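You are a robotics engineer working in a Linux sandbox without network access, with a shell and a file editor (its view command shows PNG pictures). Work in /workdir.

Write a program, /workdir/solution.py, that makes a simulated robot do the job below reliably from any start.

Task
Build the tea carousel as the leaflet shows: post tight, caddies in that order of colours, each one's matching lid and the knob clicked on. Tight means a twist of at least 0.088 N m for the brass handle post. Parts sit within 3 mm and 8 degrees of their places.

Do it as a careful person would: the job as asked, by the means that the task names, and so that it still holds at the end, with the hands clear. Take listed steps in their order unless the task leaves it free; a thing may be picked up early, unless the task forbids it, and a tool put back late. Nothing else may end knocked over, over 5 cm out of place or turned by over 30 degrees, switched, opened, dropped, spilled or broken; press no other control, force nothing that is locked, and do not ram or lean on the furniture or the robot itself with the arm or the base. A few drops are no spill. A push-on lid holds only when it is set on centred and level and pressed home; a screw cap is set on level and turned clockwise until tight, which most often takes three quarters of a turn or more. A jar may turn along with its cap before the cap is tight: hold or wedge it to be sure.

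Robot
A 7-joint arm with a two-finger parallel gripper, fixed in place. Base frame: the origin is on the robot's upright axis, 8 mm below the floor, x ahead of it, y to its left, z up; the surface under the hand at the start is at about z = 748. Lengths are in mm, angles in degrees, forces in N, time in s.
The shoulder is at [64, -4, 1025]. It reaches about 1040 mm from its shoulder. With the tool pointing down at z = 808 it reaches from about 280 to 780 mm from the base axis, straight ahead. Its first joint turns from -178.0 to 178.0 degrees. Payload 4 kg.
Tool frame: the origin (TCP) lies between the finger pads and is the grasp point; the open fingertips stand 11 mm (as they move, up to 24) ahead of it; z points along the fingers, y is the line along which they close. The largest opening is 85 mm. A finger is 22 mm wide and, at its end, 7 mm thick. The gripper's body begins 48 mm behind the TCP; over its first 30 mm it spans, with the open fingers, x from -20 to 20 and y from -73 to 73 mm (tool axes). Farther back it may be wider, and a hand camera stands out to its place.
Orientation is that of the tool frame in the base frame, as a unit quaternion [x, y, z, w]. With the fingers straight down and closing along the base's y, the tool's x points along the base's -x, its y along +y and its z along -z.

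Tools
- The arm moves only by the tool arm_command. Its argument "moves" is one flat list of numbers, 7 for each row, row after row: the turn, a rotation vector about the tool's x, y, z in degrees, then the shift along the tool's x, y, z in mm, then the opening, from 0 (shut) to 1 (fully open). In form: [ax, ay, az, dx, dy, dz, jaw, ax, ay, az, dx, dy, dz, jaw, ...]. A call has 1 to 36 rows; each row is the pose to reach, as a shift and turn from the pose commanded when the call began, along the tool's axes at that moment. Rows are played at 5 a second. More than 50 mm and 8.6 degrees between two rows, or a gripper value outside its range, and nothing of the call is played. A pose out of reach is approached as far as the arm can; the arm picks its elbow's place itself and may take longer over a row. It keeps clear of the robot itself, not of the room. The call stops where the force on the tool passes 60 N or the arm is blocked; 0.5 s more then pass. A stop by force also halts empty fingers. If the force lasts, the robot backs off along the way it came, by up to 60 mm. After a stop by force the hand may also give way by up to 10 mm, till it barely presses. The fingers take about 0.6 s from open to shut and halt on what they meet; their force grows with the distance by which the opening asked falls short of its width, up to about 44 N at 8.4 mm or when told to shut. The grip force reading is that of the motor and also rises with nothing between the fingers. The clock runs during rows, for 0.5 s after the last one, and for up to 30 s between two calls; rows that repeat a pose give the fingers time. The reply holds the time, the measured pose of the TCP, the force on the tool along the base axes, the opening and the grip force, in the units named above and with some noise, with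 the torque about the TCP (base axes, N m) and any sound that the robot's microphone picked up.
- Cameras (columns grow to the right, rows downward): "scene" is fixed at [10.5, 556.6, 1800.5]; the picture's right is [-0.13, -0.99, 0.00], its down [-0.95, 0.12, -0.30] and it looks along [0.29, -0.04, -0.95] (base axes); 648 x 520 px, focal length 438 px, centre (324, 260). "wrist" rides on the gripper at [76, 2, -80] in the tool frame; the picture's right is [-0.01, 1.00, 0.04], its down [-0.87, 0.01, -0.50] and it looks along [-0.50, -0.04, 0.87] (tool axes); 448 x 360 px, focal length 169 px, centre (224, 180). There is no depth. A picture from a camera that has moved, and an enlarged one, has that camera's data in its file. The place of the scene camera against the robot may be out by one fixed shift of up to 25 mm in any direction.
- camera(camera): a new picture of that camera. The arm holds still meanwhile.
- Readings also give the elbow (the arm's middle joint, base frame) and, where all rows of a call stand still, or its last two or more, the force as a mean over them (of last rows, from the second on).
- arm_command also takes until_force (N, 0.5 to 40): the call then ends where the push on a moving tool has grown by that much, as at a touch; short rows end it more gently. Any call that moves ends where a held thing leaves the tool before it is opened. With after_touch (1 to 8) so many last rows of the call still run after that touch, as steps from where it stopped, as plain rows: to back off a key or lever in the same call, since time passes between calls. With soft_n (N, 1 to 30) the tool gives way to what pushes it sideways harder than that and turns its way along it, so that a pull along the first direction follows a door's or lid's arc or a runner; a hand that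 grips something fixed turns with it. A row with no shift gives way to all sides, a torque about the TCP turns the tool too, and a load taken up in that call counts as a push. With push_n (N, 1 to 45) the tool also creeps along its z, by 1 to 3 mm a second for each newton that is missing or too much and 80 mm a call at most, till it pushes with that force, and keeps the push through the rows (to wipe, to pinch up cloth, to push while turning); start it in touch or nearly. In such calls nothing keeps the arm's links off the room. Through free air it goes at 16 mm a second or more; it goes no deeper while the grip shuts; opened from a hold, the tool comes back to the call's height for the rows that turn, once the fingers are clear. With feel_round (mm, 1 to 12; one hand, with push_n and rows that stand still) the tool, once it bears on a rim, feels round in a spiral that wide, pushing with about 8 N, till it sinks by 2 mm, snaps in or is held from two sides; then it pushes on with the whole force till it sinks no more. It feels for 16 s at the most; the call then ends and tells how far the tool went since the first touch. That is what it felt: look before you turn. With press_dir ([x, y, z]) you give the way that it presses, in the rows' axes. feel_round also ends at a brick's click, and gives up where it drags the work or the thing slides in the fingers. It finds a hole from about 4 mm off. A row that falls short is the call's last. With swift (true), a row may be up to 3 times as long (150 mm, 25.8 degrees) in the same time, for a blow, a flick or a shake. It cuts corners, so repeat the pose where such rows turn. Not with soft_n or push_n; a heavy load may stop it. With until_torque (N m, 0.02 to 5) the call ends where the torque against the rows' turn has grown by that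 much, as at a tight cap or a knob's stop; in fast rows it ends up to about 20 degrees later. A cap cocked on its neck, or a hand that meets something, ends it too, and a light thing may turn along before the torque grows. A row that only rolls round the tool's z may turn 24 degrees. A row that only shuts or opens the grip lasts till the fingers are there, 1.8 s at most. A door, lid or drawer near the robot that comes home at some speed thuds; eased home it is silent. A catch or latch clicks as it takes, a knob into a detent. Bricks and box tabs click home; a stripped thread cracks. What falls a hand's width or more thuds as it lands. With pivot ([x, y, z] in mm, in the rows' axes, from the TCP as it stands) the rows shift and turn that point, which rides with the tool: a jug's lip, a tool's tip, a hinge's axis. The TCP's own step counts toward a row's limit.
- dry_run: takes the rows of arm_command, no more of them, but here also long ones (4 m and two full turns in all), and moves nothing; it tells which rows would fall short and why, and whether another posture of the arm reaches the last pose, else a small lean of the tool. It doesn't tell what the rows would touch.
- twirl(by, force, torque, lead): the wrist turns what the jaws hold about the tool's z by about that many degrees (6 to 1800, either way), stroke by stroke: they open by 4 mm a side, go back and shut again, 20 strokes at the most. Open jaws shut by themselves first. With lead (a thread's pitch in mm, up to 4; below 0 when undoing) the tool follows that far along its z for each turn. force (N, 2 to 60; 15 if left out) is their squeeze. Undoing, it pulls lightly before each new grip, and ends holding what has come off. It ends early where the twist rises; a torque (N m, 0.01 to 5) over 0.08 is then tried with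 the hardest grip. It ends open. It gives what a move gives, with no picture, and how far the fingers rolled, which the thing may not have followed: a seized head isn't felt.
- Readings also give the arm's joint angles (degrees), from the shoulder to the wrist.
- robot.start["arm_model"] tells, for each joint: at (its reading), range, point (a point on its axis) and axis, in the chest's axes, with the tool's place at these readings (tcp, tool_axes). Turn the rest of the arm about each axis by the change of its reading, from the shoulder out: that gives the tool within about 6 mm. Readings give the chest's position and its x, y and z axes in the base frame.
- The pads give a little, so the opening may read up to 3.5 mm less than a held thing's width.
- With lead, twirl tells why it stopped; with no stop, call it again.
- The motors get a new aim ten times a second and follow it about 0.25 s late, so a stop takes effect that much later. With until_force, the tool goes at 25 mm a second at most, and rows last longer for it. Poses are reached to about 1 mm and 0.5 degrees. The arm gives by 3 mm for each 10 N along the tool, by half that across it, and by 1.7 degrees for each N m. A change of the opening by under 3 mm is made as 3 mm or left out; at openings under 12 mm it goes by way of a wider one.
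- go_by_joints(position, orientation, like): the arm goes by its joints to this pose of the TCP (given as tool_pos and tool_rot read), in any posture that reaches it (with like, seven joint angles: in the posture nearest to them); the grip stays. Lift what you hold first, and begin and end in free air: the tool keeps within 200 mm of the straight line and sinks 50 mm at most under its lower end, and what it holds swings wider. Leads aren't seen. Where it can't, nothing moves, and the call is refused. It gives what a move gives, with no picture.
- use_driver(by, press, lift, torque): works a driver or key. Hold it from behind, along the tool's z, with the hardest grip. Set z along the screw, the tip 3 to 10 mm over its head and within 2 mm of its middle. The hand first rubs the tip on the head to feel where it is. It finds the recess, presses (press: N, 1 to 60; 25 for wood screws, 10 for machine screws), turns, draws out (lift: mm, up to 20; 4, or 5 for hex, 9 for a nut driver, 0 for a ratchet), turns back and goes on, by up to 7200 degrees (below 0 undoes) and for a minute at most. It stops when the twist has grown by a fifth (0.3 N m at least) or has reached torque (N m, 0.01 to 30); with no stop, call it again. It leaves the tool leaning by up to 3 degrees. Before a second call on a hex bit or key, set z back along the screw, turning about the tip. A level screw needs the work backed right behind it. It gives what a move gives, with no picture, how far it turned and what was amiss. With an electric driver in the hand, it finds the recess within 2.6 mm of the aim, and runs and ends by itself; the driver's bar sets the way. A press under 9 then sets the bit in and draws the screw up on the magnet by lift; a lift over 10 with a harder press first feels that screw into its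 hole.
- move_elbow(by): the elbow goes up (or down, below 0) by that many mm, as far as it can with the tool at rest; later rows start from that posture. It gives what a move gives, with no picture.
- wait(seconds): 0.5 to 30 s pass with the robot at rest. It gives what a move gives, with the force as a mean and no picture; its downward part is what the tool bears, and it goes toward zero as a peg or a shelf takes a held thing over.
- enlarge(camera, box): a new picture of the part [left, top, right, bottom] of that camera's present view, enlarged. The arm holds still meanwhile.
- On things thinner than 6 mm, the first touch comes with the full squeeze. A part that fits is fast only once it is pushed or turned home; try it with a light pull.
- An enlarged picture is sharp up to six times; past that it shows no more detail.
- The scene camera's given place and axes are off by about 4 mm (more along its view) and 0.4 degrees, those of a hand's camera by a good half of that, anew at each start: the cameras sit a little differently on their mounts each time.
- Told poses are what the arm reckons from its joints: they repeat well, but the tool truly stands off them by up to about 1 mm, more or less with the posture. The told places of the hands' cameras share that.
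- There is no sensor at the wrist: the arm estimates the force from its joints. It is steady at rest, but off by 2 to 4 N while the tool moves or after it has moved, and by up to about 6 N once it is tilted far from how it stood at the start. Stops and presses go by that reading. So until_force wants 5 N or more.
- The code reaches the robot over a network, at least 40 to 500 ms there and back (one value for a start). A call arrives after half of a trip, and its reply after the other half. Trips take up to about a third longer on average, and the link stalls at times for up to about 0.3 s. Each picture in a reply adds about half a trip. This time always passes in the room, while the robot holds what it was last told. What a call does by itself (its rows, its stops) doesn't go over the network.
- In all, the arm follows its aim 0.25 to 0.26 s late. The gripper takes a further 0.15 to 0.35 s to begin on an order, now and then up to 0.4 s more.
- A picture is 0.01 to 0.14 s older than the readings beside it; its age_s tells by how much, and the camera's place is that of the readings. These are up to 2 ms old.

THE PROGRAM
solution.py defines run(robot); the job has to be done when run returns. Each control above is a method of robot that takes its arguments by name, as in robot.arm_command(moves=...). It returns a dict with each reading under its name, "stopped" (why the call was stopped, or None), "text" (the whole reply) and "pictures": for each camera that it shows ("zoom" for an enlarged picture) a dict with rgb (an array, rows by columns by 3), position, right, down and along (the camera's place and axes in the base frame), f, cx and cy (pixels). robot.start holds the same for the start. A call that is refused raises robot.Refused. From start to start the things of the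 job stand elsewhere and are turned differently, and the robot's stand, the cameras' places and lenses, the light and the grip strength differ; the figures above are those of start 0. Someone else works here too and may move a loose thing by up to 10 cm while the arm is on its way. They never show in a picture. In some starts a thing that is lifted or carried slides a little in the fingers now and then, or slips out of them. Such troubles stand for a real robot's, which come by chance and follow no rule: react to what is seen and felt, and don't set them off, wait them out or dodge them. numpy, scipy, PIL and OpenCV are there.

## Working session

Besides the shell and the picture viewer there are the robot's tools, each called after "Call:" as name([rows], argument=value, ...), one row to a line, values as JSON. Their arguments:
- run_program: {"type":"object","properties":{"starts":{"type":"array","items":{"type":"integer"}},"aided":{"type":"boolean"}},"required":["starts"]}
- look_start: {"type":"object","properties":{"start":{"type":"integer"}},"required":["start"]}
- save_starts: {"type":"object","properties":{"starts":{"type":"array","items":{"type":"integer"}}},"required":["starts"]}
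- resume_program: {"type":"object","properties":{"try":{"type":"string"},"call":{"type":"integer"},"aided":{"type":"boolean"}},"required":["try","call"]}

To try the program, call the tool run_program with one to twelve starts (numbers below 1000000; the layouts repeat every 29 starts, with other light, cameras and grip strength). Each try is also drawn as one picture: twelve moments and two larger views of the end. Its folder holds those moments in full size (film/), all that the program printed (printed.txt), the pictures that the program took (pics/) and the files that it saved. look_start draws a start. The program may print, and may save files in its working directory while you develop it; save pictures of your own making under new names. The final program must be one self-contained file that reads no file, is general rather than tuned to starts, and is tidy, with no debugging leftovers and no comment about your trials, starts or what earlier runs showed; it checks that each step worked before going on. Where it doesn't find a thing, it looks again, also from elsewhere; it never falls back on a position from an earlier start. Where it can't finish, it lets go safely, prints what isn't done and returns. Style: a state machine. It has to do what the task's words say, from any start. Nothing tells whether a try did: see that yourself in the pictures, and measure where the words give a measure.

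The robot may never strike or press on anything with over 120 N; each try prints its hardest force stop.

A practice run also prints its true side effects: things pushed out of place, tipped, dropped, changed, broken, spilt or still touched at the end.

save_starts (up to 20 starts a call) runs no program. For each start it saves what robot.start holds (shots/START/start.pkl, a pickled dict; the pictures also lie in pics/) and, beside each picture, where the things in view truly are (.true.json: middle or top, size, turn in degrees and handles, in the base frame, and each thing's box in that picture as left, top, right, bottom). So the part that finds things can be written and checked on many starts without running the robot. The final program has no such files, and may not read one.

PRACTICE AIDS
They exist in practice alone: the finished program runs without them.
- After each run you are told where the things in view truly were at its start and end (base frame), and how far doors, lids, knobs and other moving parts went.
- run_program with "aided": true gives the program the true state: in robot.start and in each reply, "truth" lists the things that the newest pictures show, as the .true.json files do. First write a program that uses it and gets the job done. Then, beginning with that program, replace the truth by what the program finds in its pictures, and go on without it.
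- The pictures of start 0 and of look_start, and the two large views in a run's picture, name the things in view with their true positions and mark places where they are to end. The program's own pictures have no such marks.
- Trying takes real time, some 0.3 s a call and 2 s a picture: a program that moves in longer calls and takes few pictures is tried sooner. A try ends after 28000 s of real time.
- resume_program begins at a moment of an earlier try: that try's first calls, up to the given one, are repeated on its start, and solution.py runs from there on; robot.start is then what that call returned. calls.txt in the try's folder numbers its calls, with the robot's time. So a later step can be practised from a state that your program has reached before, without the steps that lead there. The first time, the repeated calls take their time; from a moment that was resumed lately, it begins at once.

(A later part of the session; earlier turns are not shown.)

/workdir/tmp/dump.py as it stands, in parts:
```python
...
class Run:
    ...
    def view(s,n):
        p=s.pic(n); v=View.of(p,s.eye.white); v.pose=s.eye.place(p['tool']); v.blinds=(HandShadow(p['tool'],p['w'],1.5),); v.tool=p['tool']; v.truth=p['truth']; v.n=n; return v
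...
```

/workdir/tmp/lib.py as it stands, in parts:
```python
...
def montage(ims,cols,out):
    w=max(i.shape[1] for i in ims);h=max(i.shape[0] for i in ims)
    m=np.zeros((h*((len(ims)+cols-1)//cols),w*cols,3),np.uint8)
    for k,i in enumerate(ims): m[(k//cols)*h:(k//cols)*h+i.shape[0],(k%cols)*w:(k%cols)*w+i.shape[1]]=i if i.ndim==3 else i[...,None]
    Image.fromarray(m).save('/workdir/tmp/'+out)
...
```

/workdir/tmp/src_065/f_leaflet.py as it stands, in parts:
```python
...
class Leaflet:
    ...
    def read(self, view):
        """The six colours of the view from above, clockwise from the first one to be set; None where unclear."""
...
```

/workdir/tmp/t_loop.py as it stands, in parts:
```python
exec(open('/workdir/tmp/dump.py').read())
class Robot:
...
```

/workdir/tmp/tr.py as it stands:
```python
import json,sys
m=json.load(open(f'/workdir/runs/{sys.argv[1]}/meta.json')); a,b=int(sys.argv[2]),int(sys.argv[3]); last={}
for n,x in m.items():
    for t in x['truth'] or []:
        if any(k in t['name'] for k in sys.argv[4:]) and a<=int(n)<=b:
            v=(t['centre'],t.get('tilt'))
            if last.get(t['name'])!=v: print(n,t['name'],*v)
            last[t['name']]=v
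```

```bash
cd /workdir && cat src/c_shapes.py src/d_view.py; cat tmp/dump.py
```

```text
# ---------------------------------------------------------------- shapes of the parts and of the hand

class Lathe:
    """A turned shape, given by its section: corners (radius, height), anticlockwise."""

    CELL, RIM = 0.25, 12.0

    def __init__(self, *section, skin=(), faint=(), blunt=()):
        self.section = np.array(section, float)
        self.skin = skin    # the sides of the section that show the part's own colour
        self.faint = faint  # the corners that make no clear edge in a picture
        self.blunt = blunt  # the corners that make one only where they stand out against what is behind
        self.radius, self.height = self.section.max(0)
        size = (np.array([self.height + 2 * self.RIM, self.radius + self.RIM]) / self.CELL).astype(int)
        solid = np.zeros(size, np.uint8)
        cv2.fillPoly(solid, [np.round((self.section + [0, self.RIM]) / self.CELL).astype(np.int32)], 1)
        depth = np.maximum(ndimage.distance_transform_edt(solid) - 1, 0)
        self.field = (ndimage.distance_transform_edt(1 - solid) - depth) * self.CELL

    def distance(self, points):
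        """The distance of points from the surface, below 0 inside."""
        r, h = np.hypot(points[..., 0], points[..., 1]), points[..., 2]
        near_r = np.minimum(r, self.radius + self.RIM - 1)
        near_h = np.clip(h, 1 - self.RIM, self.height + self.RIM - 1)
        cell = ((near_h + self.RIM) / self.CELL + 0.5).astype(int), (near_r / self.CELL + 0.5).astype(int)
        return self.field[cell] + np.hypot(r - near_r, h - near_h)

    def sides(self):
        return zip(self.section, np.roll(self.section, -1, 0))

    def outline(self, eye, spacing):
        """Points and tangents of the creases and of the silhouette as seen from eye."""
        points, tangents = [], []
        for index, ((r, h), (r2, h2)) in enumerate(self.sides()):
            if r > 0 and index not in self.faint:
                angles = np.linspace(0, 360, int(max(12, 2 * np.pi * r / spacing)), endpoint=False)
                if index in self.blunt:
                    before, after = (rise * (compass(angles) @ eye - r) - run * (eye[2] - h)
                                     for run, rise in np.diff(self.section[index - 1:index + 2], axis=0))
                    angles = angles[before * after < 0]
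                points.append(compass(angles) * r + UP * h)
                tangents.append(compass(angles + 90))
            if h2 - h > 2 and r > 0:
                cosine = (r + (r - r2) / (h2 - h) * (h - eye[2])) / max(np.hypot(*eye[:2]), 1e-6)
                if abs(cosine) < 1:
                    steps = np.linspace(0.12, 0.88, int(max(2, (h2 - h) / spacing)))[:, None]
                    for out in compass(azimuth(eye) + np.degrees(np.arccos(cosine)) * np.array([1, -1])):
                        run = out * (r2 - r) + UP * (h2 - h)
                        points.append(out * r + UP * h + steps * run)
                        tangents.append(np.tile(unit(run), (len(steps), 1)))
        return np.vstack(points), np.vstack(tangents)

    def surface(self, sides):
        """Points spread over these sides of the section, and the normals there."""
        points, normals = [], []
        out = compass(np.arange(0.0, 360.0, 12.0))
        for index, (a, b) in enumerate(self.sides()):
            if index in sides:
                along = unit(b - a)
                for t in np.linspace(0.2, 0.8, int(np.clip(length(b - a) / 4, 2, 6))):
                    r, h = a + (b - a) * t
                    points.append(out * r + UP * h)
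                    normals.append(out * along[1] - UP * along[0])
        return np.vstack(points), np.vstack(normals)


# The kit's proportions. Its size is measured at each start.
SHAPES = {
    "foot": Lathe((0, 0), (70, 0), (70, 15.2), (67, 18), (5.4, 18), (5.15, 73), (3.7, 73.5), (4, 84.5), (3, 86),
                  (0, 86), skin=(3,), faint=(6, 7)),
    "bearing": Lathe((5.7, 0), (26, 0), (26, 8), (6.95, 8), (5.7, 6.8), skin=(0, 2)),
    "turntable": Lathe((5.4, 0), (92, 0), (92, 8), (15, 8), (15, 44), (5.7, 44), skin=(2,)),
    "ring": Lathe((22.6, 8), (25.7, 8), (25.7, 22), (23.8, 22), (22.6, 20.6), faint=(0, 1)),
    "post": Lathe((5.3, 0), (14, 0), (14, 15), (12, 15), (9, 23), (9, 70), (4, 70), (4, 79), (3, 80), (0, 80),
                  (0, 14.5), (4.3, 14.5), (4.3, 1.1), skin=(1, 4), faint=(4,)),
    "knob": Lathe((5, 0), (13, 0), (13, 10.5), (17, 16), (17, 25), (11, 31), (0, 31), (0, 11), (5, 11),
                  skin=(1, 3, 4, 5), blunt=(3,)),
    "caddy": Lathe((0, 0), (22, 0), (22.2, 23.7), (22.2, 40), (22, 50), (20.5, 50), (20.5, 60), (19.5, 60),
                   (19.5, 54), (0, 54), skin=(0, 1, 3), faint=(8,)),
    "lid": Lathe((21, 0), (23, 0), (23, 13.5), (21, 15.5), (0, 15.5), (0, 11), (21, 11), skin=(1, 3, 5)),
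    "tin": Lathe((0, 0), (22, 0), (22.2, 23.7), (22.2, 40), (22, 50), (23, 50), (23, 63.5), (21, 65.5), (0, 65.5),
                 skin=(0, 1, 3, 5, 7), faint=(4,)),  # a caddy with its lid clicked on
}
SHAPES["plate"] = SHAPES["turntable"]  # the turntable without its rings
RING_CIRCLE = 62.0

# Colours of faces turned up, as shares of the marble's white; LIGHTS is what other faces keep of them.
PAINTS = {"red": (0.86, 0.35, 0.37), "yellow": (1.10, 0.97, 0.39), "green": (0.33, 0.69, 0.47),
          "blue": (0.31, 0.50, 0.87), "white": (1.10, 1.12, 1.14), "black": (0.30, 0.31, 0.33)}
SIDE_PAINTS = {"red": (0.78, 0.29, 0.24), "yellow": (0.98, 0.78, 0.24), "green": (0.35, 0.53, 0.33),
               "blue": (0.33, 0.42, 0.68), "white": (1.00, 1.00, 0.96), "black": (0.29, 0.26, 0.20)}
MATERIALS = {"foot": (1.0, 1.0, 1.0), "bearing": (0.60, 0.73, 0.84), "turntable": (0.39, 0.30, 0.25),
             "post": (0.63, 0.55, 0.20), "knob": (0.39, 0.30, 0.25)}
LIGHTS = np.array([(1.15, 1.15, 1.15), (0.95, 0.95, 0.95), (0.75, 0.75, 0.75), (0.82, 0.77, 0.72), (0.65, 0.57, 0.50),
                   (0.55, 0.53, 0.50)])


@dataclass(eq=False)
class Part:
    """One part of the kit. Its frame has its origin in the middle of its underside and z along its axis."""
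    kind: str
    pose: Pose
    size: float
    colour: str = ""
    quality: float = 0.0  # how well a picture bears out this pose, from 0 to 1
    outline_seen: float = 0.0  # the length of the edges on which that rests
    shade: tuple = None  # its colour as that picture shows it

    @property
    def name(self):
        return f"{self.colour} {self.kind}".strip()

    @property
    def shape(self):
        return SHAPES[self.kind]

    @property
    def axis(self):
        return self.pose.R[:, 2]

    @property
    def tilt(self):
        return angle_between(self.axis, UP)

    @property
    def radius(self):
        return self.shape.radius * self.size

    @property
    def height(self):
        return self.shape.height * self.size

    @property
    def extent(self):
        return float(np.hypot(self.radius, self.height / 2))

    @property
    def middle(self):
        return self.on_axis(self.shape.height / 2)

    @property
    def top(self):
        return self.on_axis(self.shape.height)

    @property
    def lowest(self):
        r, h = self.shape.section.T * self.size
        return float(self.pose.p[2] + np.min(h * self.axis[2] - r * np.hypot(*self.axis[:2])))

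    def on_axis(self, height):
        return self.pose.p + self.axis * height * self.size

    def hull(self):
        """Points spread over the part's outside."""
        circles = [origin + compass(np.arange(0.0, 360.0, 20.0 if r < 40 else 6.0)) * r + UP * h
                   for shape, origin in self.pieces() for r, h in shape.section if r > 0]
        return self.pose.outward(np.vstack(circles) * self.size)

    def at(self, pose):
        return replace(self, pose=pose)

    def flipped(self):
        return self.at(self.pose.turned(across(self.axis)[0] * 180, self.middle))

    def resting(self, axis, place):
        """The part with this axis, its middle over place and its lowest point at place's height."""
        part = self.at(Pose(np.zeros(3), turn(swing(self.axis, axis)) @ self.pose.R))
        return part.at(part.pose.shifted(place - flat(part.middle) - UP * part.lowest))

    def pieces(self):
        """The turned shapes that make up the part, each with its origin in the part's unscaled frame."""
        yield self.shape, np.zeros(3)
        if self.kind == "turntable":
            for out in compass(np.arange(6) * 60.0):
                yield SHAPES["ring"], out * RING_CIRCLE

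    def distance(self, points):
        own = self.pose.inward(points) / self.size
        return np.min([shape.distance(own - origin) for shape, origin in self.pieces()], 0) * self.size

    def hides(self, points, eye):
        """Which points lie behind this part as seen from eye."""
        ways = unit(eye - points)
        nearest = np.sum((self.middle - points) * ways, 1)
        miss = np.linalg.norm(points + ways * np.maximum(nearest, 0)[:, None] - self.middle, axis=1)
        hidden = np.zeros(len(points), bool)
        live = np.flatnonzero(miss < self.extent + 1)
        gone = np.maximum(nearest - self.extent, 0.8)
        for step in range(40):
            if not len(live):
                break
            gap = self.distance(points[live] + ways[live] * gone[live, None])
            hidden[live[gap < -0.3]] = True
            gone[live] += np.maximum(gap + 0.6, 0.6 + 0.15 * step)
            live = live[(gap >= -0.3) & (gone[live] < nearest[live] + self.extent)]
        return hidden

    def outline(self, view, others=(), spacing=2.0):
        """Points and tangents of the edges that this view shows."""
        eye = self.pose.inward(view.pose.p) / self.size
        found = [(origin, *shape.outline(eye - origin, spacing)) for shape, origin in self.pieces()]
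        points = self.pose.outward(np.vstack([origin + p for origin, p, _ in found]) * self.size)
        tangents = np.vstack([t for _, _, t in found]) @ self.pose.R.T
        seen = np.abs(np.sum(unit(points - view.pose.p) * tangents, 1)) < 0.97
        seen[seen] = view.shows(points[seen], (self, *others))
        return points[seen], tangents[seen]

    def skin(self, view, others=(), sides=None):
        """Points of the coloured surface that this view shows."""
        points, normals = self.shape.surface(sides or self.shape.skin)
        points, normals = self.pose.outward(points * self.size), normals @ self.pose.R.T
        points = points[np.sum(unit(view.pose.p - points) * normals, 1) > 0.12]
        return points[view.shows(points, (self, *others))]


def fingertip(opening):
    """How far the fingertips stand ahead of the TCP; they swing on 57 mm links."""
    return float(np.sqrt(57.15 ** 2 - (opening / 2 - 5.8) ** 2) - 32.8)


def hand_boxes(opening):
    """The hand as boxes (low corner, high corner) in the tool frame; the first two are the pads."""
    y, tip = opening / 2, fingertip(opening)
    finger = [((-11, y, tip - 38), (11, y + 7, tip)),
              ((-8, y + 7, tip - 42), (8, y + 13, tip - 7)),
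              ((-15, y + 1, tip - 55), (15, y + 15, tip - 38)),
              ((-18, y + 1, -70), (18, y + 32, tip - 46)),
              ((-18, 0, -97), (18, min(74, y + 58), -58))]
    boxes = []
    for low, high in finger:
        boxes += [(low, high), ((low[0], -high[1], low[2]), (high[0], -low[1], high[2]))]
    boxes += [((-20, -y - 10, -100), (20, y + 10, -49)),
              ((-38, -38, -310), (38, 38, -100)),
              ((-62, -20, -122), (-30, 20, -85)),
              ((64, -15, -120), (102, 15, -82)),
              ((35, -52, -172), (82, 52, -140))]
    return np.array(boxes, float)


@dataclass
class HandShadow:
    """The fingers as something that hides points from the wrist camera."""
    pose: Pose
    opening: float
    margin: float

    def hides(self, points, eye):
        boxes = hand_boxes(self.opening)[:11]
        start = self.pose.inward(eye)
        ways = (self.pose.inward(points) - start)[:, None] + 1e-9
        a, b = (boxes[:, 0] - self.margin - start) / ways, (boxes[:, 1] + self.margin - start) / ways
        enter, leave = np.minimum(a, b).max(2), np.maximum(a, b).min(2)
        return np.any((enter < leave) & (enter < 1) & (leave > 0), 1)


# ---------------------------------------------------------------- pictures

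def sample(image, pixels):
    """The image's values at these (column, row) places."""
    grid = np.asarray(pixels, np.float32).reshape(-1, 2)
    count = len(grid)
    padded = np.zeros((-(-max(count, 1) // 1024) * 1024, 2), np.float32)
    padded[:count] = grid
    values = cv2.remap(image, padded.reshape(-1, 1024, 2), None, cv2.INTER_LINEAR, borderMode=cv2.BORDER_REPLICATE)
    return values.reshape(-1, *image.shape[2:])[:count].reshape(*np.shape(pixels)[:-1], *image.shape[2:])


class View:
    """A picture with its pinhole camera, whose axes are right, down and along."""

    def __init__(self, rgb, pose, focal, centre, white=None):
        self.rgb, self.pose, self.focal, self.centre = np.asarray(rgb, np.float32), pose, focal, np.array(centre)
        self.blinds = ()
        self.gain = 1.0  # on the quality of fits, to make up for a dull camera
        pixels = self.rgb[::4, ::4].reshape(-1, 3)
        palest = pixels[pixels.min(1) >= np.percentile(pixels.min(1), 92)]
        self.white = np.median(palest, 0) if white is None else white
        self.span = np.array(self.rgb.shape[1::-1])
        log = np.log(cv2.GaussianBlur(self.rgb, (0, 0), 0.7) + 25.0)
        self.tones = cv2.transform(log, np.array([[0.35, 0.45, 0.2], [1.0, -1.0, 0.0], [0.35, 0.35, -0.7]]))
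        smooth = cv2.blur(self.tones, (1, 5))[::4]
        rise = np.linalg.norm(smooth[:, 2:] - smooth[:, :-2], axis=2) / 2
        self.grain = max(0.003, 2.8 * float(np.percentile(rise[rise > 0] if rise.any() else rise, 25)))

    @classmethod
    def of(cls, picture, white=None):
        axes = np.column_stack([picture["right"], picture["down"], picture["along"]])
        pose = Pose(np.array(picture["position"], float), Rotation.from_matrix(axes).as_matrix())
        return cls(picture["rgb"], pose, picture["f"], (picture["cx"] - 0.5, picture["cy"] - 0.5), white)

    def project(self, points):
        own = self.pose.inward(points)
        return own[..., :2] / np.maximum(own[..., 2:], 1e-3) * self.focal + self.centre

    def covers(self, points, border=3):
        pixels = self.project(points)
        return np.all((pixels > border) & (pixels < self.span - 1 - border), -1)

    def shows(self, points, things):
        """Which points are in the picture and not behind these things."""
        seen = self.covers(points)
        for thing in (*things, *self.blinds):
            seen[seen] = ~thing.hides(points[seen], self.pose.p)
        return seen

    def rays(self, pixels):
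        level = (np.asarray(pixels, float) - self.centre) / self.focal
        return np.concatenate([level, np.ones_like(level[..., :1])], -1) @ self.pose.R.T

    def ground(self, pixels, z):
        rays = self.rays(pixels)
        return self.pose.p + rays * (z - self.pose.p[2]) / np.minimum(rays[..., 2:], -1e-3)

    def box_round(self, points):
        """The box to enlarge so that it shows these points, six times at the most."""
        pixels = np.clip(self.project(points), 0, self.span)
        low, high = pixels.min(0), pixels.max(0)
        half = self.span / 2 * np.clip(np.max((high - low) / self.span), 1 / 6, 1)
        middle = np.clip((low + high) / 2, half, self.span - half)
        return [float(v) for v in (*(middle - half), *(middle + half))]

    def pixel_size(self, point):
        return float(self.pose.inward(point)[2] / self.focal)

    def colours(self, points):
        return sample(self.rgb, self.project(points)) / self.white

    def normals(self, points, tangents):
        along = unit(self.project(points + 0.1 * tangents) - self.project(points))
        return np.column_stack([-along[:, 1], along[:, 0]])

    def strokes(self):
        """For each pixel, how clear an edge runs through it (0 to 1), as a vector at twice the angle of its normal."""
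        def doubled(tone):
            dx, dy = (cv2.Sobel(tone, cv2.CV_32F, *order, scale=1 / 8) for order in ((1, 0), (0, 1)))
            return np.dstack([dx * dx - dy * dy, 2 * dx * dy])

        strokes = doubled(self.tones[..., 0])
        for channel in (1, 2):
            strokes += doubled(self.tones[..., channel])
        rise = np.sqrt(np.hypot(strokes[..., 0], strokes[..., 1])) + 1e-6
        sharp = np.maximum(rise - cv2.GaussianBlur(rise, (0, 0), 2.0) - 0.3 * self.grain, 0)
        strokes *= (sharp / (sharp + self.grain) / rise ** 2)[..., None]
        return strokes

    def edges_near(self, pixels, normals, reach, most=8):
        """For each pixel, the offsets along its normal of the clearest edges that run its way, and their weights."""
        offsets = np.arange(-reach - 2, reach + 3.0)
        along = np.column_stack([normals[:, 1], -normals[:, 0]])
        lines = pixels[:, None] + offsets[:, None] * normals[:, None]
        strips = np.array([sample(self.tones, lines + along[:, None] * t) for t in (-2.4, -1.2, 0, 1.2, 2.4)])
        mean = strips.mean(0)
        rise = np.linalg.norm(mean[:, 2:] - mean[:, :-2], axis=2) / 2
        askew = np.linalg.norm(strips[4] - strips[0], axis=2)[:, 2:-2] / 4.8
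        left, mid, right = rise[:, :-2], rise[:, 1:-1], rise[:, 2:]
        weight = np.clip((mid - self.grain) / (mid + self.grain), 0, 1) * (mid > left) * (mid >= right)
        weight *= np.clip(1.6 - 2.0 * askew / (mid + 1e-6), 0, 1)
        place = offsets[2:-2] + 0.5 * (left - right) / np.minimum(left - 2 * mid + right, -1e-9) * (weight > 0)
        best = np.argsort(-weight, 1)[:, :most]
        return np.take_along_axis(place, best, 1), np.take_along_axis(weight, best, 1)


class Trace:
    """A part's expected edges in a view, with the picture's edges near them."""

    def __init__(self, part, view, others, reach, pivot):
        self.view = view
        self.pixel = view.pixel_size(part.middle)
        self.spacing = max(part.extent / 22, 3 * self.pixel)
        self.points, tangents = part.outline(view, others, self.spacing)
        if len(self.points) < 12:
            raise Setback(f"the {part.name} is out of sight")
        self.pixels, self.normals = view.project(self.points), view.normals(self.points, tangents)
        self.offsets, self.weights = view.edges_near(self.pixels, self.normals, int(reach / self.pixel) + 3)
        by_shift = np.column_stack([np.sum((view.project(self.points + 0.01 * e) - self.pixels) * self.normals, 1)
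                                    for e in np.eye(3)]) / 0.01
        self.slopes = np.hstack([by_shift, np.radians(np.cross(self.points - pivot, by_shift))])

    def agreement(self, changes, blur):
        """For changes of pose (shift, turn), how well each picture edge lies on its expected edge."""
        misses = self.offsets - (changes @ self.slopes.T)[..., None]
        return self.weights * np.maximum(0, 1 - (misses / (2.2 * max(0.7, blur / self.pixel))) ** 2) ** 2

    def pairs(self, change, blur):
        """The offset and weight of the best picture edge for each expected edge."""
        agreement = self.agreement(change, blur)
        best = np.arange(len(agreement)), agreement.argmax(1)
        return self.offsets[best], agreement[best]


def fit(part, views, shift, lean, spin=0.0, others=()):
    """The part moved so that its edges lie on those of the views.

    shift (one value or three), lean and spin tell how unsure its pose is beforehand.
    """
    spread = np.maximum([*np.broadcast_to(shift, 3), lean, lean, spin if part.tilt < 40 else lean], 1e-4)
    chance = np.random.default_rng(0)
    moved = np.zeros(6)
    doubt = float(spread[:3].max() + np.radians(spread[3:].max()) * part.extent * 0.7)
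    for share in (1.0, 0.4, 0.12, 0.0):
        traces = [Trace(part, view, others, 2.2 * share * doubt + 0.5, part.middle) for view in views]
        change, blur = np.zeros(6), 0.25 * share * doubt
        if share * doubt > 0.3:
            cloud = chance.normal(size=(300, 6)) * spread * max(share, 0.3)
            cloud[0] = 0
            for _ in range(5):
                merit = np.mean([t.agreement(cloud, blur).max(2).mean(1) for t in traces], 0)
                merit -= 0.002 * np.sum(((cloud + moved) / spread) ** 2, 1)
                elite = cloud[np.argsort(-merit)[:24]]
                mixes = chance.normal(size=(200, len(elite))) / np.sqrt(len(elite))
                cloud = np.vstack([elite, elite[chance.integers(8, size=200)] + 0.7 * mixes @ (elite - elite.mean(0))])
                blur *= 0.75
            change = cloud[0]
        for _ in range(6):
            matrix, pull = np.diag(4 / spread ** 2), -4 * moved / spread ** 2
            for trace in traces:
                offsets, weights = trace.pairs(change, blur)
                matrix = matrix + trace.slopes.T @ (trace.slopes * weights[:, None])
                pull = pull + trace.slopes.T @ (offsets * weights)
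            change, blur = np.linalg.solve(matrix, pull), blur * 0.8
        moved += change
        part = part.at(part.pose.turned(change[3:], part.middle).shifted(change[:3]))
        part.quality = float(np.mean([t.pairs(change, 0.15)[1].mean() * t.view.gain for t in traces]))
        part.outline_seen = sum(len(t.points) * t.spacing for t in traces)
    return part


def stitch(whole, tiles, times):
    """One large picture from enlarged tiles, each brought to the exposure of the whole picture."""
    rough = cv2.resize(np.asarray(whole["rgb"], np.float32), None, fx=times, fy=times)
    large = dict(whole, rgb=rough.copy(), f=whole["f"] * times, cx=whole["cx"] * times, cy=whole["cy"] * times)
    for tile in tiles:
        k = large["f"] / tile["f"]
        onto = np.array([[k, 0, large["cx"] - 0.5 - k * (tile["cx"] - 0.5)],
                         [0, k, large["cy"] - 0.5 - k * (tile["cy"] - 0.5)]])
        rgb, span = np.asarray(tile["rgb"], np.float32), rough.shape[1::-1]
        inside = cv2.warpAffine(np.ones(rgb.shape[:2], np.uint8), onto, span, flags=cv2.INTER_NEAREST) > 0
        fine = cv2.warpAffine(rgb, onto, span, borderMode=cv2.BORDER_REPLICATE)[inside]
        for channel in range(3):
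            ranked = [np.sort(values[::7, channel]) + 1 for values in (fine, rough[inside])]
            fine[:, channel] *= np.average(ranked[1] / ranked[0], weights=ranked[0] ** 2 * (ranked[0] < 240) + 1e-6)
        large["rgb"][inside] = fine
    return large

exec(open('/workdir/tmp/lib.py').read())
np.set_printoptions(linewidth=200,suppress=True)
def P_(t): return t and Part(t[0],Pose(t[1],t[2]),t[3],t[4],t[5])
class Run:
    def __init__(s,name):
        s.d=d=f'/workdir/runs/{name}'; s.meta=json.load(open(d+'/meta.json')); s.dump=pickle.load(open(d+'/dump.pkl','rb'))
        fs=[f for f in sorted(glob.glob(d+'/pics/*.png'),key=lambda f:int(os.path.basename(f).split('_')[0])) if not os.path.basename(f).startswith('000')]
        s.files=dict(zip(map(int,s.meta),fs[-len(s.meta):]))
        p=s.pic(1); e=s.eye=HandCamera.__new__(HandCamera); e.plain=View.of(p); tool=p['tool']; e.told=Pose(tool.inward(e.plain.pose.p),tool.R.T@e.plain.pose.R)
        e.error=s.dump[0]['error'] if s.dump else np.zeros(6); e.white=s.dump[0]['white'] if s.dump else None
    def pic(s,n):
        m=s.meta[str(n)]; p=load_pic(s.files[n]); p.update(tool=Pose(np.array(m['pos']),Rotation.from_quat(m['rot']).as_matrix()),w=m['w'],truth={t['name']:t for t in m['truth'] or []}); return p
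    def view(s,n):
        p=s.pic(n); v=View.of(p,s.eye.white); v.pose=s.eye.place(p['tool']); v.blinds=(HandShadow(p['tool'],p['w'],1.5),); v.tool=p['tool']; v.truth=p['truth']; v.n=n; return v
    def lookout(s,r):
        L=Lookout.__new__(Lookout); L.bench=Bench(); L.bench.level=r['level']; L.eye=s.eye
        for t in r['bench']: L.bench.add(P_(t))
        return L
    def show(s,ns,cols,k=1,kind=None,lines=True):
        ims=[]
        for n in ns:
            v=s.view(n); ps=[P_(r['res'] or r['guess']) for r in s.dump if r['n']==n and kind in(None,r['guess'][0])]
            im=draw(v,ps if lines else [],ps,k,spacing=2); cv2.putText(im,str(n),(4,16),0,.6,(0,255,0),2); ims.append(im)
        montage(ims,cols,'a.png')
if __name__=='__main__' and sys.argv[0].endswith('dump.py'):
    Run(sys.argv[1]).show([int(a) for a in sys.argv[3:]],abs(int(sys.argv[2])),lines=int(sys.argv[2])>0)
```

```bash
cd /workdir && python3 tmp/tr.py 065_start2012 0 1600 "white caddy lid" | head -20; echo; grep -E "^# (id|refit|SETBACK|TEST|STATE (FREE|PUT|MOUNT))" runs/065_start2012/log.txt | grep -E "white lid|white caddy lid|SETBACK|TEST|FREE" | cut -c1-170 | head -50
```

```text
1 white caddy lid [227.0, 505.0, 748.0] 0
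405 white caddy lid [-13.0, 503.0, 13.0] 90

# id 42 g0.50 t0 -> white lid [227.5, 504.0, 741.7] t0.8 q0.68 e160 d 18.8 | white caddy lid [0.6, -0.9, 1.1] t0
# id 44 g0.47 t0 -> white lid [299.7, 290.3, 761.1] t96.2 q0.61 e142 d 37.0 | nothing
# id 90 g0.36 t65 -> white lid [307.9, 269.1, 759.1] t86.5 q0.63 e147 d 18.9 | nothing
# id 94 g0.41 t113 -> white lid [294.5, 290.8, 759.4] t89.6 q0.60 e139 d 27.7 | nothing
# TEST DROP black caddy [263.0, 556.0, 842.0] above 72
# SETBACK MOUNT black caddy test: it left the tool
# id 427 g0.68 t1 -> white lid [259.1, 512.0, 763.2] t85.9 q0.31 e19 d 37.3 | black tea caddy [-7.1, -33.8, 2.8] t90
# id 429 g0.31 t86 -> white lid [273.5, 518.3, 763.0] t91.2 q0.37 e48 d 15.7 | black tea caddy [7.3, -27.6, 1.9] t90
# id 435 g0.32 t35 -> white lid [644.2, 634.3, 760.7] t88.2 q0.59 e133 d 35.6 | nothing
# id 437 g0.59 t88 -> white lid [646.9, 629.7, 761.6] t84.2 q0.59 e134 d 5.5 | nothing
# id 451 g0.37 t42 -> white lid [657.4, 586.2, 759.4] t86.9 q0.20 e-18 d 34.5 | nothing
# id 453 g0.36 t42 -> white lid [483.8, 834.0, 757.7] t91.2 q0.60 e137 d 34.6 | nothing
# id 455 g0.60 t91 -> white lid [494.8, 794.1, 757.9] t86.9 q0.33 e25 d 34.9 | nothing
# id 457 g0.33 t87 -> white lid [492.2, 779.2, 761.4] t87.5 q0.71 e181 d 13.7 | nothing
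# SETBACK PUT_ASIDE black caddy stopped in row 13: the held thing left the tool; the commanded pose is now the measured one
# id 505 g0.71 t88 -> white lid [521.3, 805.9, 758.8] t86.7 q0.32 e29 d 30.8 | nothing
# id 507 g0.32 t87 -> white lid [492.1, 781.8, 758.0] t91.0 q0.68 e166 d 29.4 | nothing
# id 509 g0.68 t91 -> white lid [490.4, 781.1, 753.6] t85.0 q0.69 e171 d 4.1 | nothing
# SETBACK LIFT black caddy the black caddy slid in the fingers
# id 564 g0.44 t85 -> white lid [487.0, 779.6, 746.1] t62.5 q0.67 e162 d 6.6 | nothing
# id 566 g0.67 t62 -> white lid [493.6, 787.1, 764.2] t94.1 q0.29 e15 d 17.3 | nothing
# id 568 g0.36 t17 -> white lid [640.2, 629.5, 759.4] t87.1 q0.59 e134 d 31.8 | nothing
# id 570 g0.59 t87 -> white lid [680.7, 627.3, 757.1] t79.5 q0.58 e128 d 32.9 | nothing
# id 572 g0.58 t80 -> white lid [672.9, 650.9, 763.6] t88.5 q0.66 e160 d 13.7 | nothing
# id 574 g0.33 t17 -> white lid [658.9, 518.4, 758.9] t128.7 q0.17 e-31 d 34.8 | nothing
# id 576 g0.52 t90 -> white lid [38.0, 683.2, 758.2] t87.3 q0.28 e12 d 33.8 | nothing
# id 578 g0.51 t90 -> white lid [539.1, 748.0, 754.3] t85.9 q0.59 e135 d 5.5 | nothing
# id 580 g0.59 t86 -> white lid [509.8, 752.3, 762.5] t88.9 q0.63 e150 d 31.0 | nothing
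# id 582 g0.63 t89 -> white lid [507.5, 751.5, 762.3] t84.1 q0.65 e159 d 2.5 | nothing
# TEST DROP black caddy [179.0, 637.0, 848.0] above 82
# SETBACK PUT_ASIDE black caddy test: it left the tool
# id 618 g0.35 t84 -> white lid [535.9, 747.6, 758.4] t83.9 q0.59 e135 d 28.6 | nothing
# id 620 g0.59 t84 -> white lid [507.3, 754.3, 756.5] t86.1 q0.64 e155 d 30.6 | nothing
# id 622 g0.64 t86 -> white lid [505.7, 754.2, 759.4] t83.6 q0.65 e159 d 3.7 | nothing
# STATE FREE black caddy n 622 t 1852.0 real 2449
# TEST DROP black lid [313.0, 387.0, 862.0] above 113
# SETBACK MOUNT black lid test: it left the tool
# id 923 g0.39 t84 -> white lid [536.5, 747.5, 757.9] t83.6 q0.59 e134 d 32.6 | nothing
# id 925 g0.59 t84 -> white lid [507.0, 754.8, 756.5] t86.6 q0.64 e154 d 31.6 | nothing
# id 927 g0.64 t87 -> white lid [505.6, 754.4, 759.1] t83.7 q0.66 e160 d 3.3 | nothing
# STATE FREE white lid n 970 t 2737.2 real 3672
# id 977 g0.39 t84 -> white lid [493.4, 746.1, 762.2] t56.5 q0.55 e116 d 8.1 | nothing
# id 979 g0.55 t56 -> white lid [494.6, 781.2, 768.5] t92.8 q0.29 e14 d 33.3 | nothing
# id 995 g0.33 t0 -> white lid [685.9, 509.1, 744.5] t22.5 q0.16 e-34 d 9.5 | nothing
# id 997 g0.32 t0 -> white lid [640.3, 629.9, 760.4] t87.2 q0.60 e138 d 33.3 | nothing
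# id 999 g0.60 t87 -> white lid [680.4, 625.8, 758.2] t79.7 q0.58 e128 d 32.0 | nothing
# id 1001 g0.58 t80 -> white lid [672.5, 651.4, 763.0] t88.6 q0.66 e159 d 15.0 | nothing
# id 1003 g0.31 t0 -> white lid [540.6, 693.8, 753.9] t50.9 q0.61 e141 d 36.3 | nothing
# id 1005 g0.61 t51 -> white lid [548.1, 683.6, 761.5] t80.8 q0.63 e148 d 13.5 | nothing
# id 1007 g0.63 t81 -> white lid [548.7, 683.0, 763.9] t81.0 q0.63 e151 d 2.5 | nothing
```

```bash
cd /workdir && python3 - <<'E'
import json
m=json.load(open('runs/065_start2012/meta.json'))
for n,x in m.items():
    for t in x['truth'] or []:
        if t['name']=='white caddy lid' and int(n)<410: last=(n,t['centre']); print(last,end=' ')
E
echo; grep -n -B12 -A8 "TEST DROP black caddy \[263" runs/065_start2012/log.txt | cut -c1-200; cat tmp/lib.py | head -40
```

```text
('1', [227.0, 505.0, 748.0]) ('4', [227.0, 505.0, 748.0]) ('5', [227.0, 505.0, 748.0]) ('6', [227.0, 505.0, 748.0]) ('7', [227.0, 505.0, 748.0]) ('8', [227.0, 505.0, 748.0]) ('9', [227.0, 505.0, 748.0]) ('10', [227.0, 505.0, 748.0]) ('11', [227.0, 505.0, 748.0]) ('12', [227.0, 505.0, 748.0]) ('13', [227.0, 505.0, 748.0]) ('16', [227.0, 505.0, 748.0]) ('18', [227.0, 505.0, 748.0]) ('20', [227.0, 505.0, 748.0]) ('22', [227.0, 505.0, 748.0]) ('24', [227.0, 505.0, 748.0]) ('26', [227.0, 505.0, 748.0]) ('28', [227.0, 505.0, 748.0]) ('31', [227.0, 505.0, 748.0]) ('33', [227.0, 505.0, 748.0]) ('35', [227.0, 505.0, 748.0]) ('37', [227.0, 505.0, 748.0]) ('39', [227.0, 505.0, 748.0]) ('42', [227.0, 505.0, 748.0]) ('44', [227.0, 505.0, 748.0]) ('46', [227.0, 505.0, 748.0]) ('48', [227.0, 505.0, 748.0]) ('50', [227.0, 505.0, 748.0]) ('52', [227.0, 505.0, 748.0]) ('54', [227.0, 505.0, 748.0]) ('56', [227.0, 505.0, 748.0]) ('58', [227.0, 505.0, 748.0]) ('60', [227.0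, 505.0, 748.0]) ('62', [227.0, 505.0, 748.0]) ('64', [227.0, 505.0, 748.0]) ('66', [227.0, 505.0, 748.0]) ('68', [227.0, 505.0, 748.0]) ('70', [227.0, 505.0, 748.0]) ('73', [227.0, 505.0, 748.0]) ('75', [227.0, 505.0, 748.0]) ('78', [227.0, 505.0, 748.0]) ('79', [227.0, 505.0, 748.0]) ('80', [227.0, 505.0, 748.0]) ('81', [227.0, 505.0, 748.0]) ('82', [227.0, 505.0, 748.0]) ('83', [227.0, 505.0, 748.0]) ('84', [227.0, 505.0, 748.0]) ('85', [227.0, 505.0, 748.0]) ('86', [227.0, 505.0, 748.0]) ('87', [227.0, 505.0, 748.0]) ('90', [227.0, 505.0, 748.0]) ('92', [227.0, 505.0, 748.0]) ('94', [227.0, 505.0, 748.0]) ('96', [227.0, 505.0, 748.0]) ('99', [227.0, 505.0, 748.0]) ('104', [227.0, 505.0, 748.0]) ('107', [227.0, 505.0, 748.0]) ('114', [227.0, 505.0, 748.0]) ('115', [227.0, 505.0, 748.0]) ('117', [227.0, 505.0, 748.0]) ('122', [227.0, 505.0, 748.0]) ('124', [227.0, 505.0, 748.0]) ('133', [227.0, 505.0, 748.0]) ('134', [227.0, 505.0, 748.0]) ('137', [227.0, 505.0, 748.0]) ('139', [227.0, 505.0, 748.0]) ('144', [227.0, 505.0, 748.0]) ('152', [227.0, 505.0, 748.0]) ('154', [227.0, 505.0, 748.0]) ('159', [227.0, 505.0, 748.0]) ('161', [227.0, 505.0, 748.0]) ('170', [227.0, 505.0, 748.0]) ('171', [227.0, 505.0, 748.0]) ('179', [227.0, 505.0, 748.0]) ('185', [227.0, 505.0, 748.0]) ('191', [227.0, 505.0, 748.0]) ('197', [227.0, 505.0, 748.0]) ('203', [227.0, 505.0, 748.0]) ('209', [227.0, 505.0, 748.0]) ('252', [227.0, 505.0, 748.0]) ('254', [227.0, 505.0, 748.0]) ('259', [227.0, 505.0, 748.0]) ('261', [227.0, 505.0, 748.0]) ('270', [227.0, 505.0, 748.0]) ('271', [227.0, 505.0, 748.0]) ('282', [227.0, 505.0, 748.0]) ('284', [227.0, 505.0, 748.0]) ('289', [227.0, 505.0, 748.0]) ('292', [227.0, 505.0, 748.0]) ('301', [227.0, 505.0, 748.0]) ('302', [227.0, 505.0, 748.0]) ('304',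 [227.0, 505.0, 748.0]) ('309', [227.0, 505.0, 748.0]) ('312', [227.0, 505.0, 748.0]) ('321', [227.0, 505.0, 748.0]) ('322', [227.0, 505.0, 748.0]) ('329', [227.0, 505.0, 748.0]) ('330', [227.0, 505.0, 748.0]) ('331', [227.0, 505.0, 748.0]) ('333', [227.0, 505.0, 748.0]) ('337', [227.0, 505.0, 748.0]) ('345', [227.0, 505.0, 748.0]) ('347', [227.0, 505.0, 748.0]) ('349', [227.0, 505.0, 748.0]) ('354', [227.0, 505.0, 748.0]) ('362', [227.0, 505.0, 748.0]) ('364', [227.0, 505.0, 748.0]) ('369', [227.0, 505.0, 748.0]) ('371', [227.0, 505.0, 748.0]) ('381', [227.0, 505.0, 748.0]) ('382', [227.0, 505.0, 748.0]) ('389', [227.0, 505.0, 748.0]) ('390', [227.0, 505.0, 748.0]) ('391', [227.0, 505.0, 748.0]) ('392', [227.0, 505.0, 748.0]) ('394', [227.0, 505.0, 748.0]) ('398', [227.0, 505.0, 748.0]) ('405', [-13.0, 503.0, 13.0]) ('407', [-13.0, 503.0, 13.0]) ('409', [-13.0, 503.0, 13.0]) 
575-393 arm_c {'moves': 17} t 1070.4 p [262.8, 433.4, 837.9] F [-0.61, 0.26, 1.03] M [-0.12, -0.05, 0.04] w 55.2 0.0 q [45, 41, -31, 96, 26, 50, -12] 
576-394 enlarge {'camera': 'wrist', 'box': [174.51, 153.73, 260.88, 223.13]}
577-# refit 394 black caddy [263.0, 432.2, 739.5] t0.1 q0.56 e223 d [0.2, -1.2, 0.9] | black tea caddy [0.0, 0.2, -0.9] t0
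578-395 arm_c {'moves': 12, 'until_force': 7.0} t 1074.3 p [263.2, 432.3, 799.0] F [-0.52, -0.7, 0.41] M [0.13, -0.01, -0.03] w 55.2 0.0 q [46, 44, -29, 98, 28, 45, -14] 
579-396 arm_c {'moves': 3} t 1076.2 p [263.3, 432.4, 799.4] F [-0.61, -0.75, 0.72] M [0.14, -0.02, -0.04] w 41.6 66.4 q [46, 44, -29, 98, 28, 45, -14] 
580-# STATE LIFT black caddy n 396 t 1076.2 real 1525
581-397 arm_c {'moves': 6} t 1078.2 p [262.9, 432.8, 824.3] F [-1.11, 0.36, 0.88] M [0.02, -0.13, -0.03] w 41.6 66.8 q [46, 42, -30, 97, 26, 49, -12] 
582-398 enlarge {'camera': 'wrist', 'box': [144.3, 150.74, 285.94, 264.56]}
583-# refit 398 black caddy [262.4, 432.1, 765.0] t0.5 q0.55 e181 d [-0.1, -0.5, 0.6] | black tea caddy [-0.4, -0.7, -0.4] t0
584-# STATE MOUNT black caddy n 398 t 1078.2 real 1530
585-399 arm_c {'moves': 11} t 1082.7 p [262.9, 556.9, 873.2] F [-1.0, 0.2, 0.8] M [0.02, -0.18, -0.05] w 51.2 0.1 q [53, 52, -36, 68, 29, 69, 11] ['heard: thud']
586-400 arm_c {'moves': 3} t 1084.9 p [263.0, 556.6, 873.2] F [-1.0, 0.15, 0.73] M [0.02, -0.19, -0.06] w 0.0 53.7 q [53, 52, -36, 68, 29, 69, 11] 
587:# TEST DROP black caddy [263.0, 556.0, 842.0] above 72
588-# SETBACK MOUNT black caddy test: it left the tool
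589-# STATE RECOVER black caddy n 400 t 1084.9 real 1537
590-401 arm_c {'moves': 4} t 1086.6 p [263.0, 556.7, 873.2] F [-1.02, 0.14, 0.75] M [0.0, -0.2, -0.07] w 0.0 53.4 q [53, 52, -36, 68, 29, 69, 11] 
591-402 arm_c {'moves': 3} t 1088.4 p [263.0, 556.7, 873.2] F [-1.04, 0.16, 0.72] M [0.03, -0.2, -0.07] w 6.0 0.1 q [53, 52, -36, 68, 29, 69, 11] 
592-403 arm_c {'moves': 7} t 1090.7 p [262.8, 556.7, 909.3] F [0.06, 0.28, 0.34] M [-0.07, 0.08, 0.03] w 6.0 0.1 q [54, 49, -36, 64, 28, 74, 12] 
593-404 arm_c {'moves': 6} t 1092.9 p [252.5, 567.0, 877.8] F [-0.29, 1.07, -0.21] M [0.01, -0.11, -0.03] w 85.2 0.0 q [55, 53, -36, 65, 30, 72, 10] 
594-405 enlarge {'camera': 'wrist', 'box': [173.79, 143.12, 276.34, 225.53]}
595-# id 405 g0.55 t0 -> black caddy [244.0, 527.1, 758.3] t87.0 q0.56 e193 d 21.6 | black tea caddy [0.9, 0.2, -1.2] t90
import glob,json,os,sys,pickle
for f in sorted(glob.glob('/workdir/src/*.py')): exec(compile(open(f).read(),f,'exec'))
from PIL import Image
def load_pic(f):
    d=json.load(open(f[:-4]+'.json')); d={k:np.array(v) if isinstance(v,list) else v for k,v in d.items()}
    d['rgb']=np.array(Image.open(f).convert('RGB')); d['file']=f; return d
def load_run(d):
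    d=f'/workdir/runs/{d}' if os.path.isdir(f'/workdir/runs/{d}') else sorted(glob.glob(f'/workdir/runs/{d}*'))[0]
    meta=json.load(open(d+'/meta.json')); fs=[f for f in sorted(glob.glob(d+'/pics/*.png'),key=lambda f:int(os.path.basename(f).split('_')[0])) if not os.path.basename(f).startswith('000')]
    out=[]
    for (n,m),f in zip(meta.items(),fs[-len(meta):]):
        p=load_pic(f); p.update(n=int(n),cam=m['cam'],tool=Pose(np.array(m['pos']),Rotation.from_quat(m['rot']).as_matrix()),w=m['w'],truth={t['name']:t for t in m['truth'] or []}); out.append(p)
    return out
def montage(ims,cols,out):
    w=max(i.shape[1] for i in ims);h=max(i.shape[0] for i in ims)
    m=np.zeros((h*((len(ims)+cols-1)//cols),w*cols,3),np.uint8)
    for k,i in enumerate(ims): m[(k//cols)*h:(k//cols)*h+i.shape[0],(k%cols)*w:(k%cols)*w+i.shape[1]]=i if i.ndim==3 else i[...,None]
    Image.fromarray(m).save('/workdir/tmp/'+out)
def draw(view,parts,others=(),k=2,crop=None,names=False,spacing=1.5):
    im=cv2.resize(np.clip(view.rgb,0,255).astype('u1'),None,fx=k,fy=k,interpolation=cv2.INTER_CUBIC if k>=1 else cv2.INTER_AREA)
    for p in parts:
        pts,_=p.outline(view,[o for o in others if o is not p],max(spacing,3*view.pixel_size(p.middle)/k))
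        for u in (view.project(pts)+.5)*k-.5:
            x,y=np.round(u).astype(int); im[y:y+1+(k>=2),x:x+1+(k>=2)]=(255,0,255) if p.colour!='red' else (0,255,255)
        if names:
            u=(view.project(p.middle)*k).astype(int); cv2.putText(im,f'{p.name} {p.quality:.2f}',(int(u[0])-40,int(u[1])),0,.4,(0,255,0))
    return im
def upright(kind,c,s,colour=''):
    return Part(kind,Pose(np.array(c,float)-UP*SHAPES[kind].height*s/2,np.eye(3)),s,colour)
```

```bash
cd /workdir/tmp && export OMP_NUM_THREADS=1 && cat > fl.py <<'E'
exec(open('/workdir/tmp/dump.py').read())
ims=[]
for run,ns in (('065_start2013',[747,749,751,756,902]),('065_start2016',[642,739,741,965,1020])):
    R=Run(run)
    for n in ns:
        v=R.view(n); im=np.ascontiguousarray(v.rgb.astype(np.uint8)); im=cv2.resize(im,(448,360)); cv2.putText(im,str(n),(4,16),0,.6,(0,255,0),2); ims.append(im[30:330,64:384].copy())
montage(ims,5,'a.png')
E
python3 fl.py
```

```text
(no output)
```

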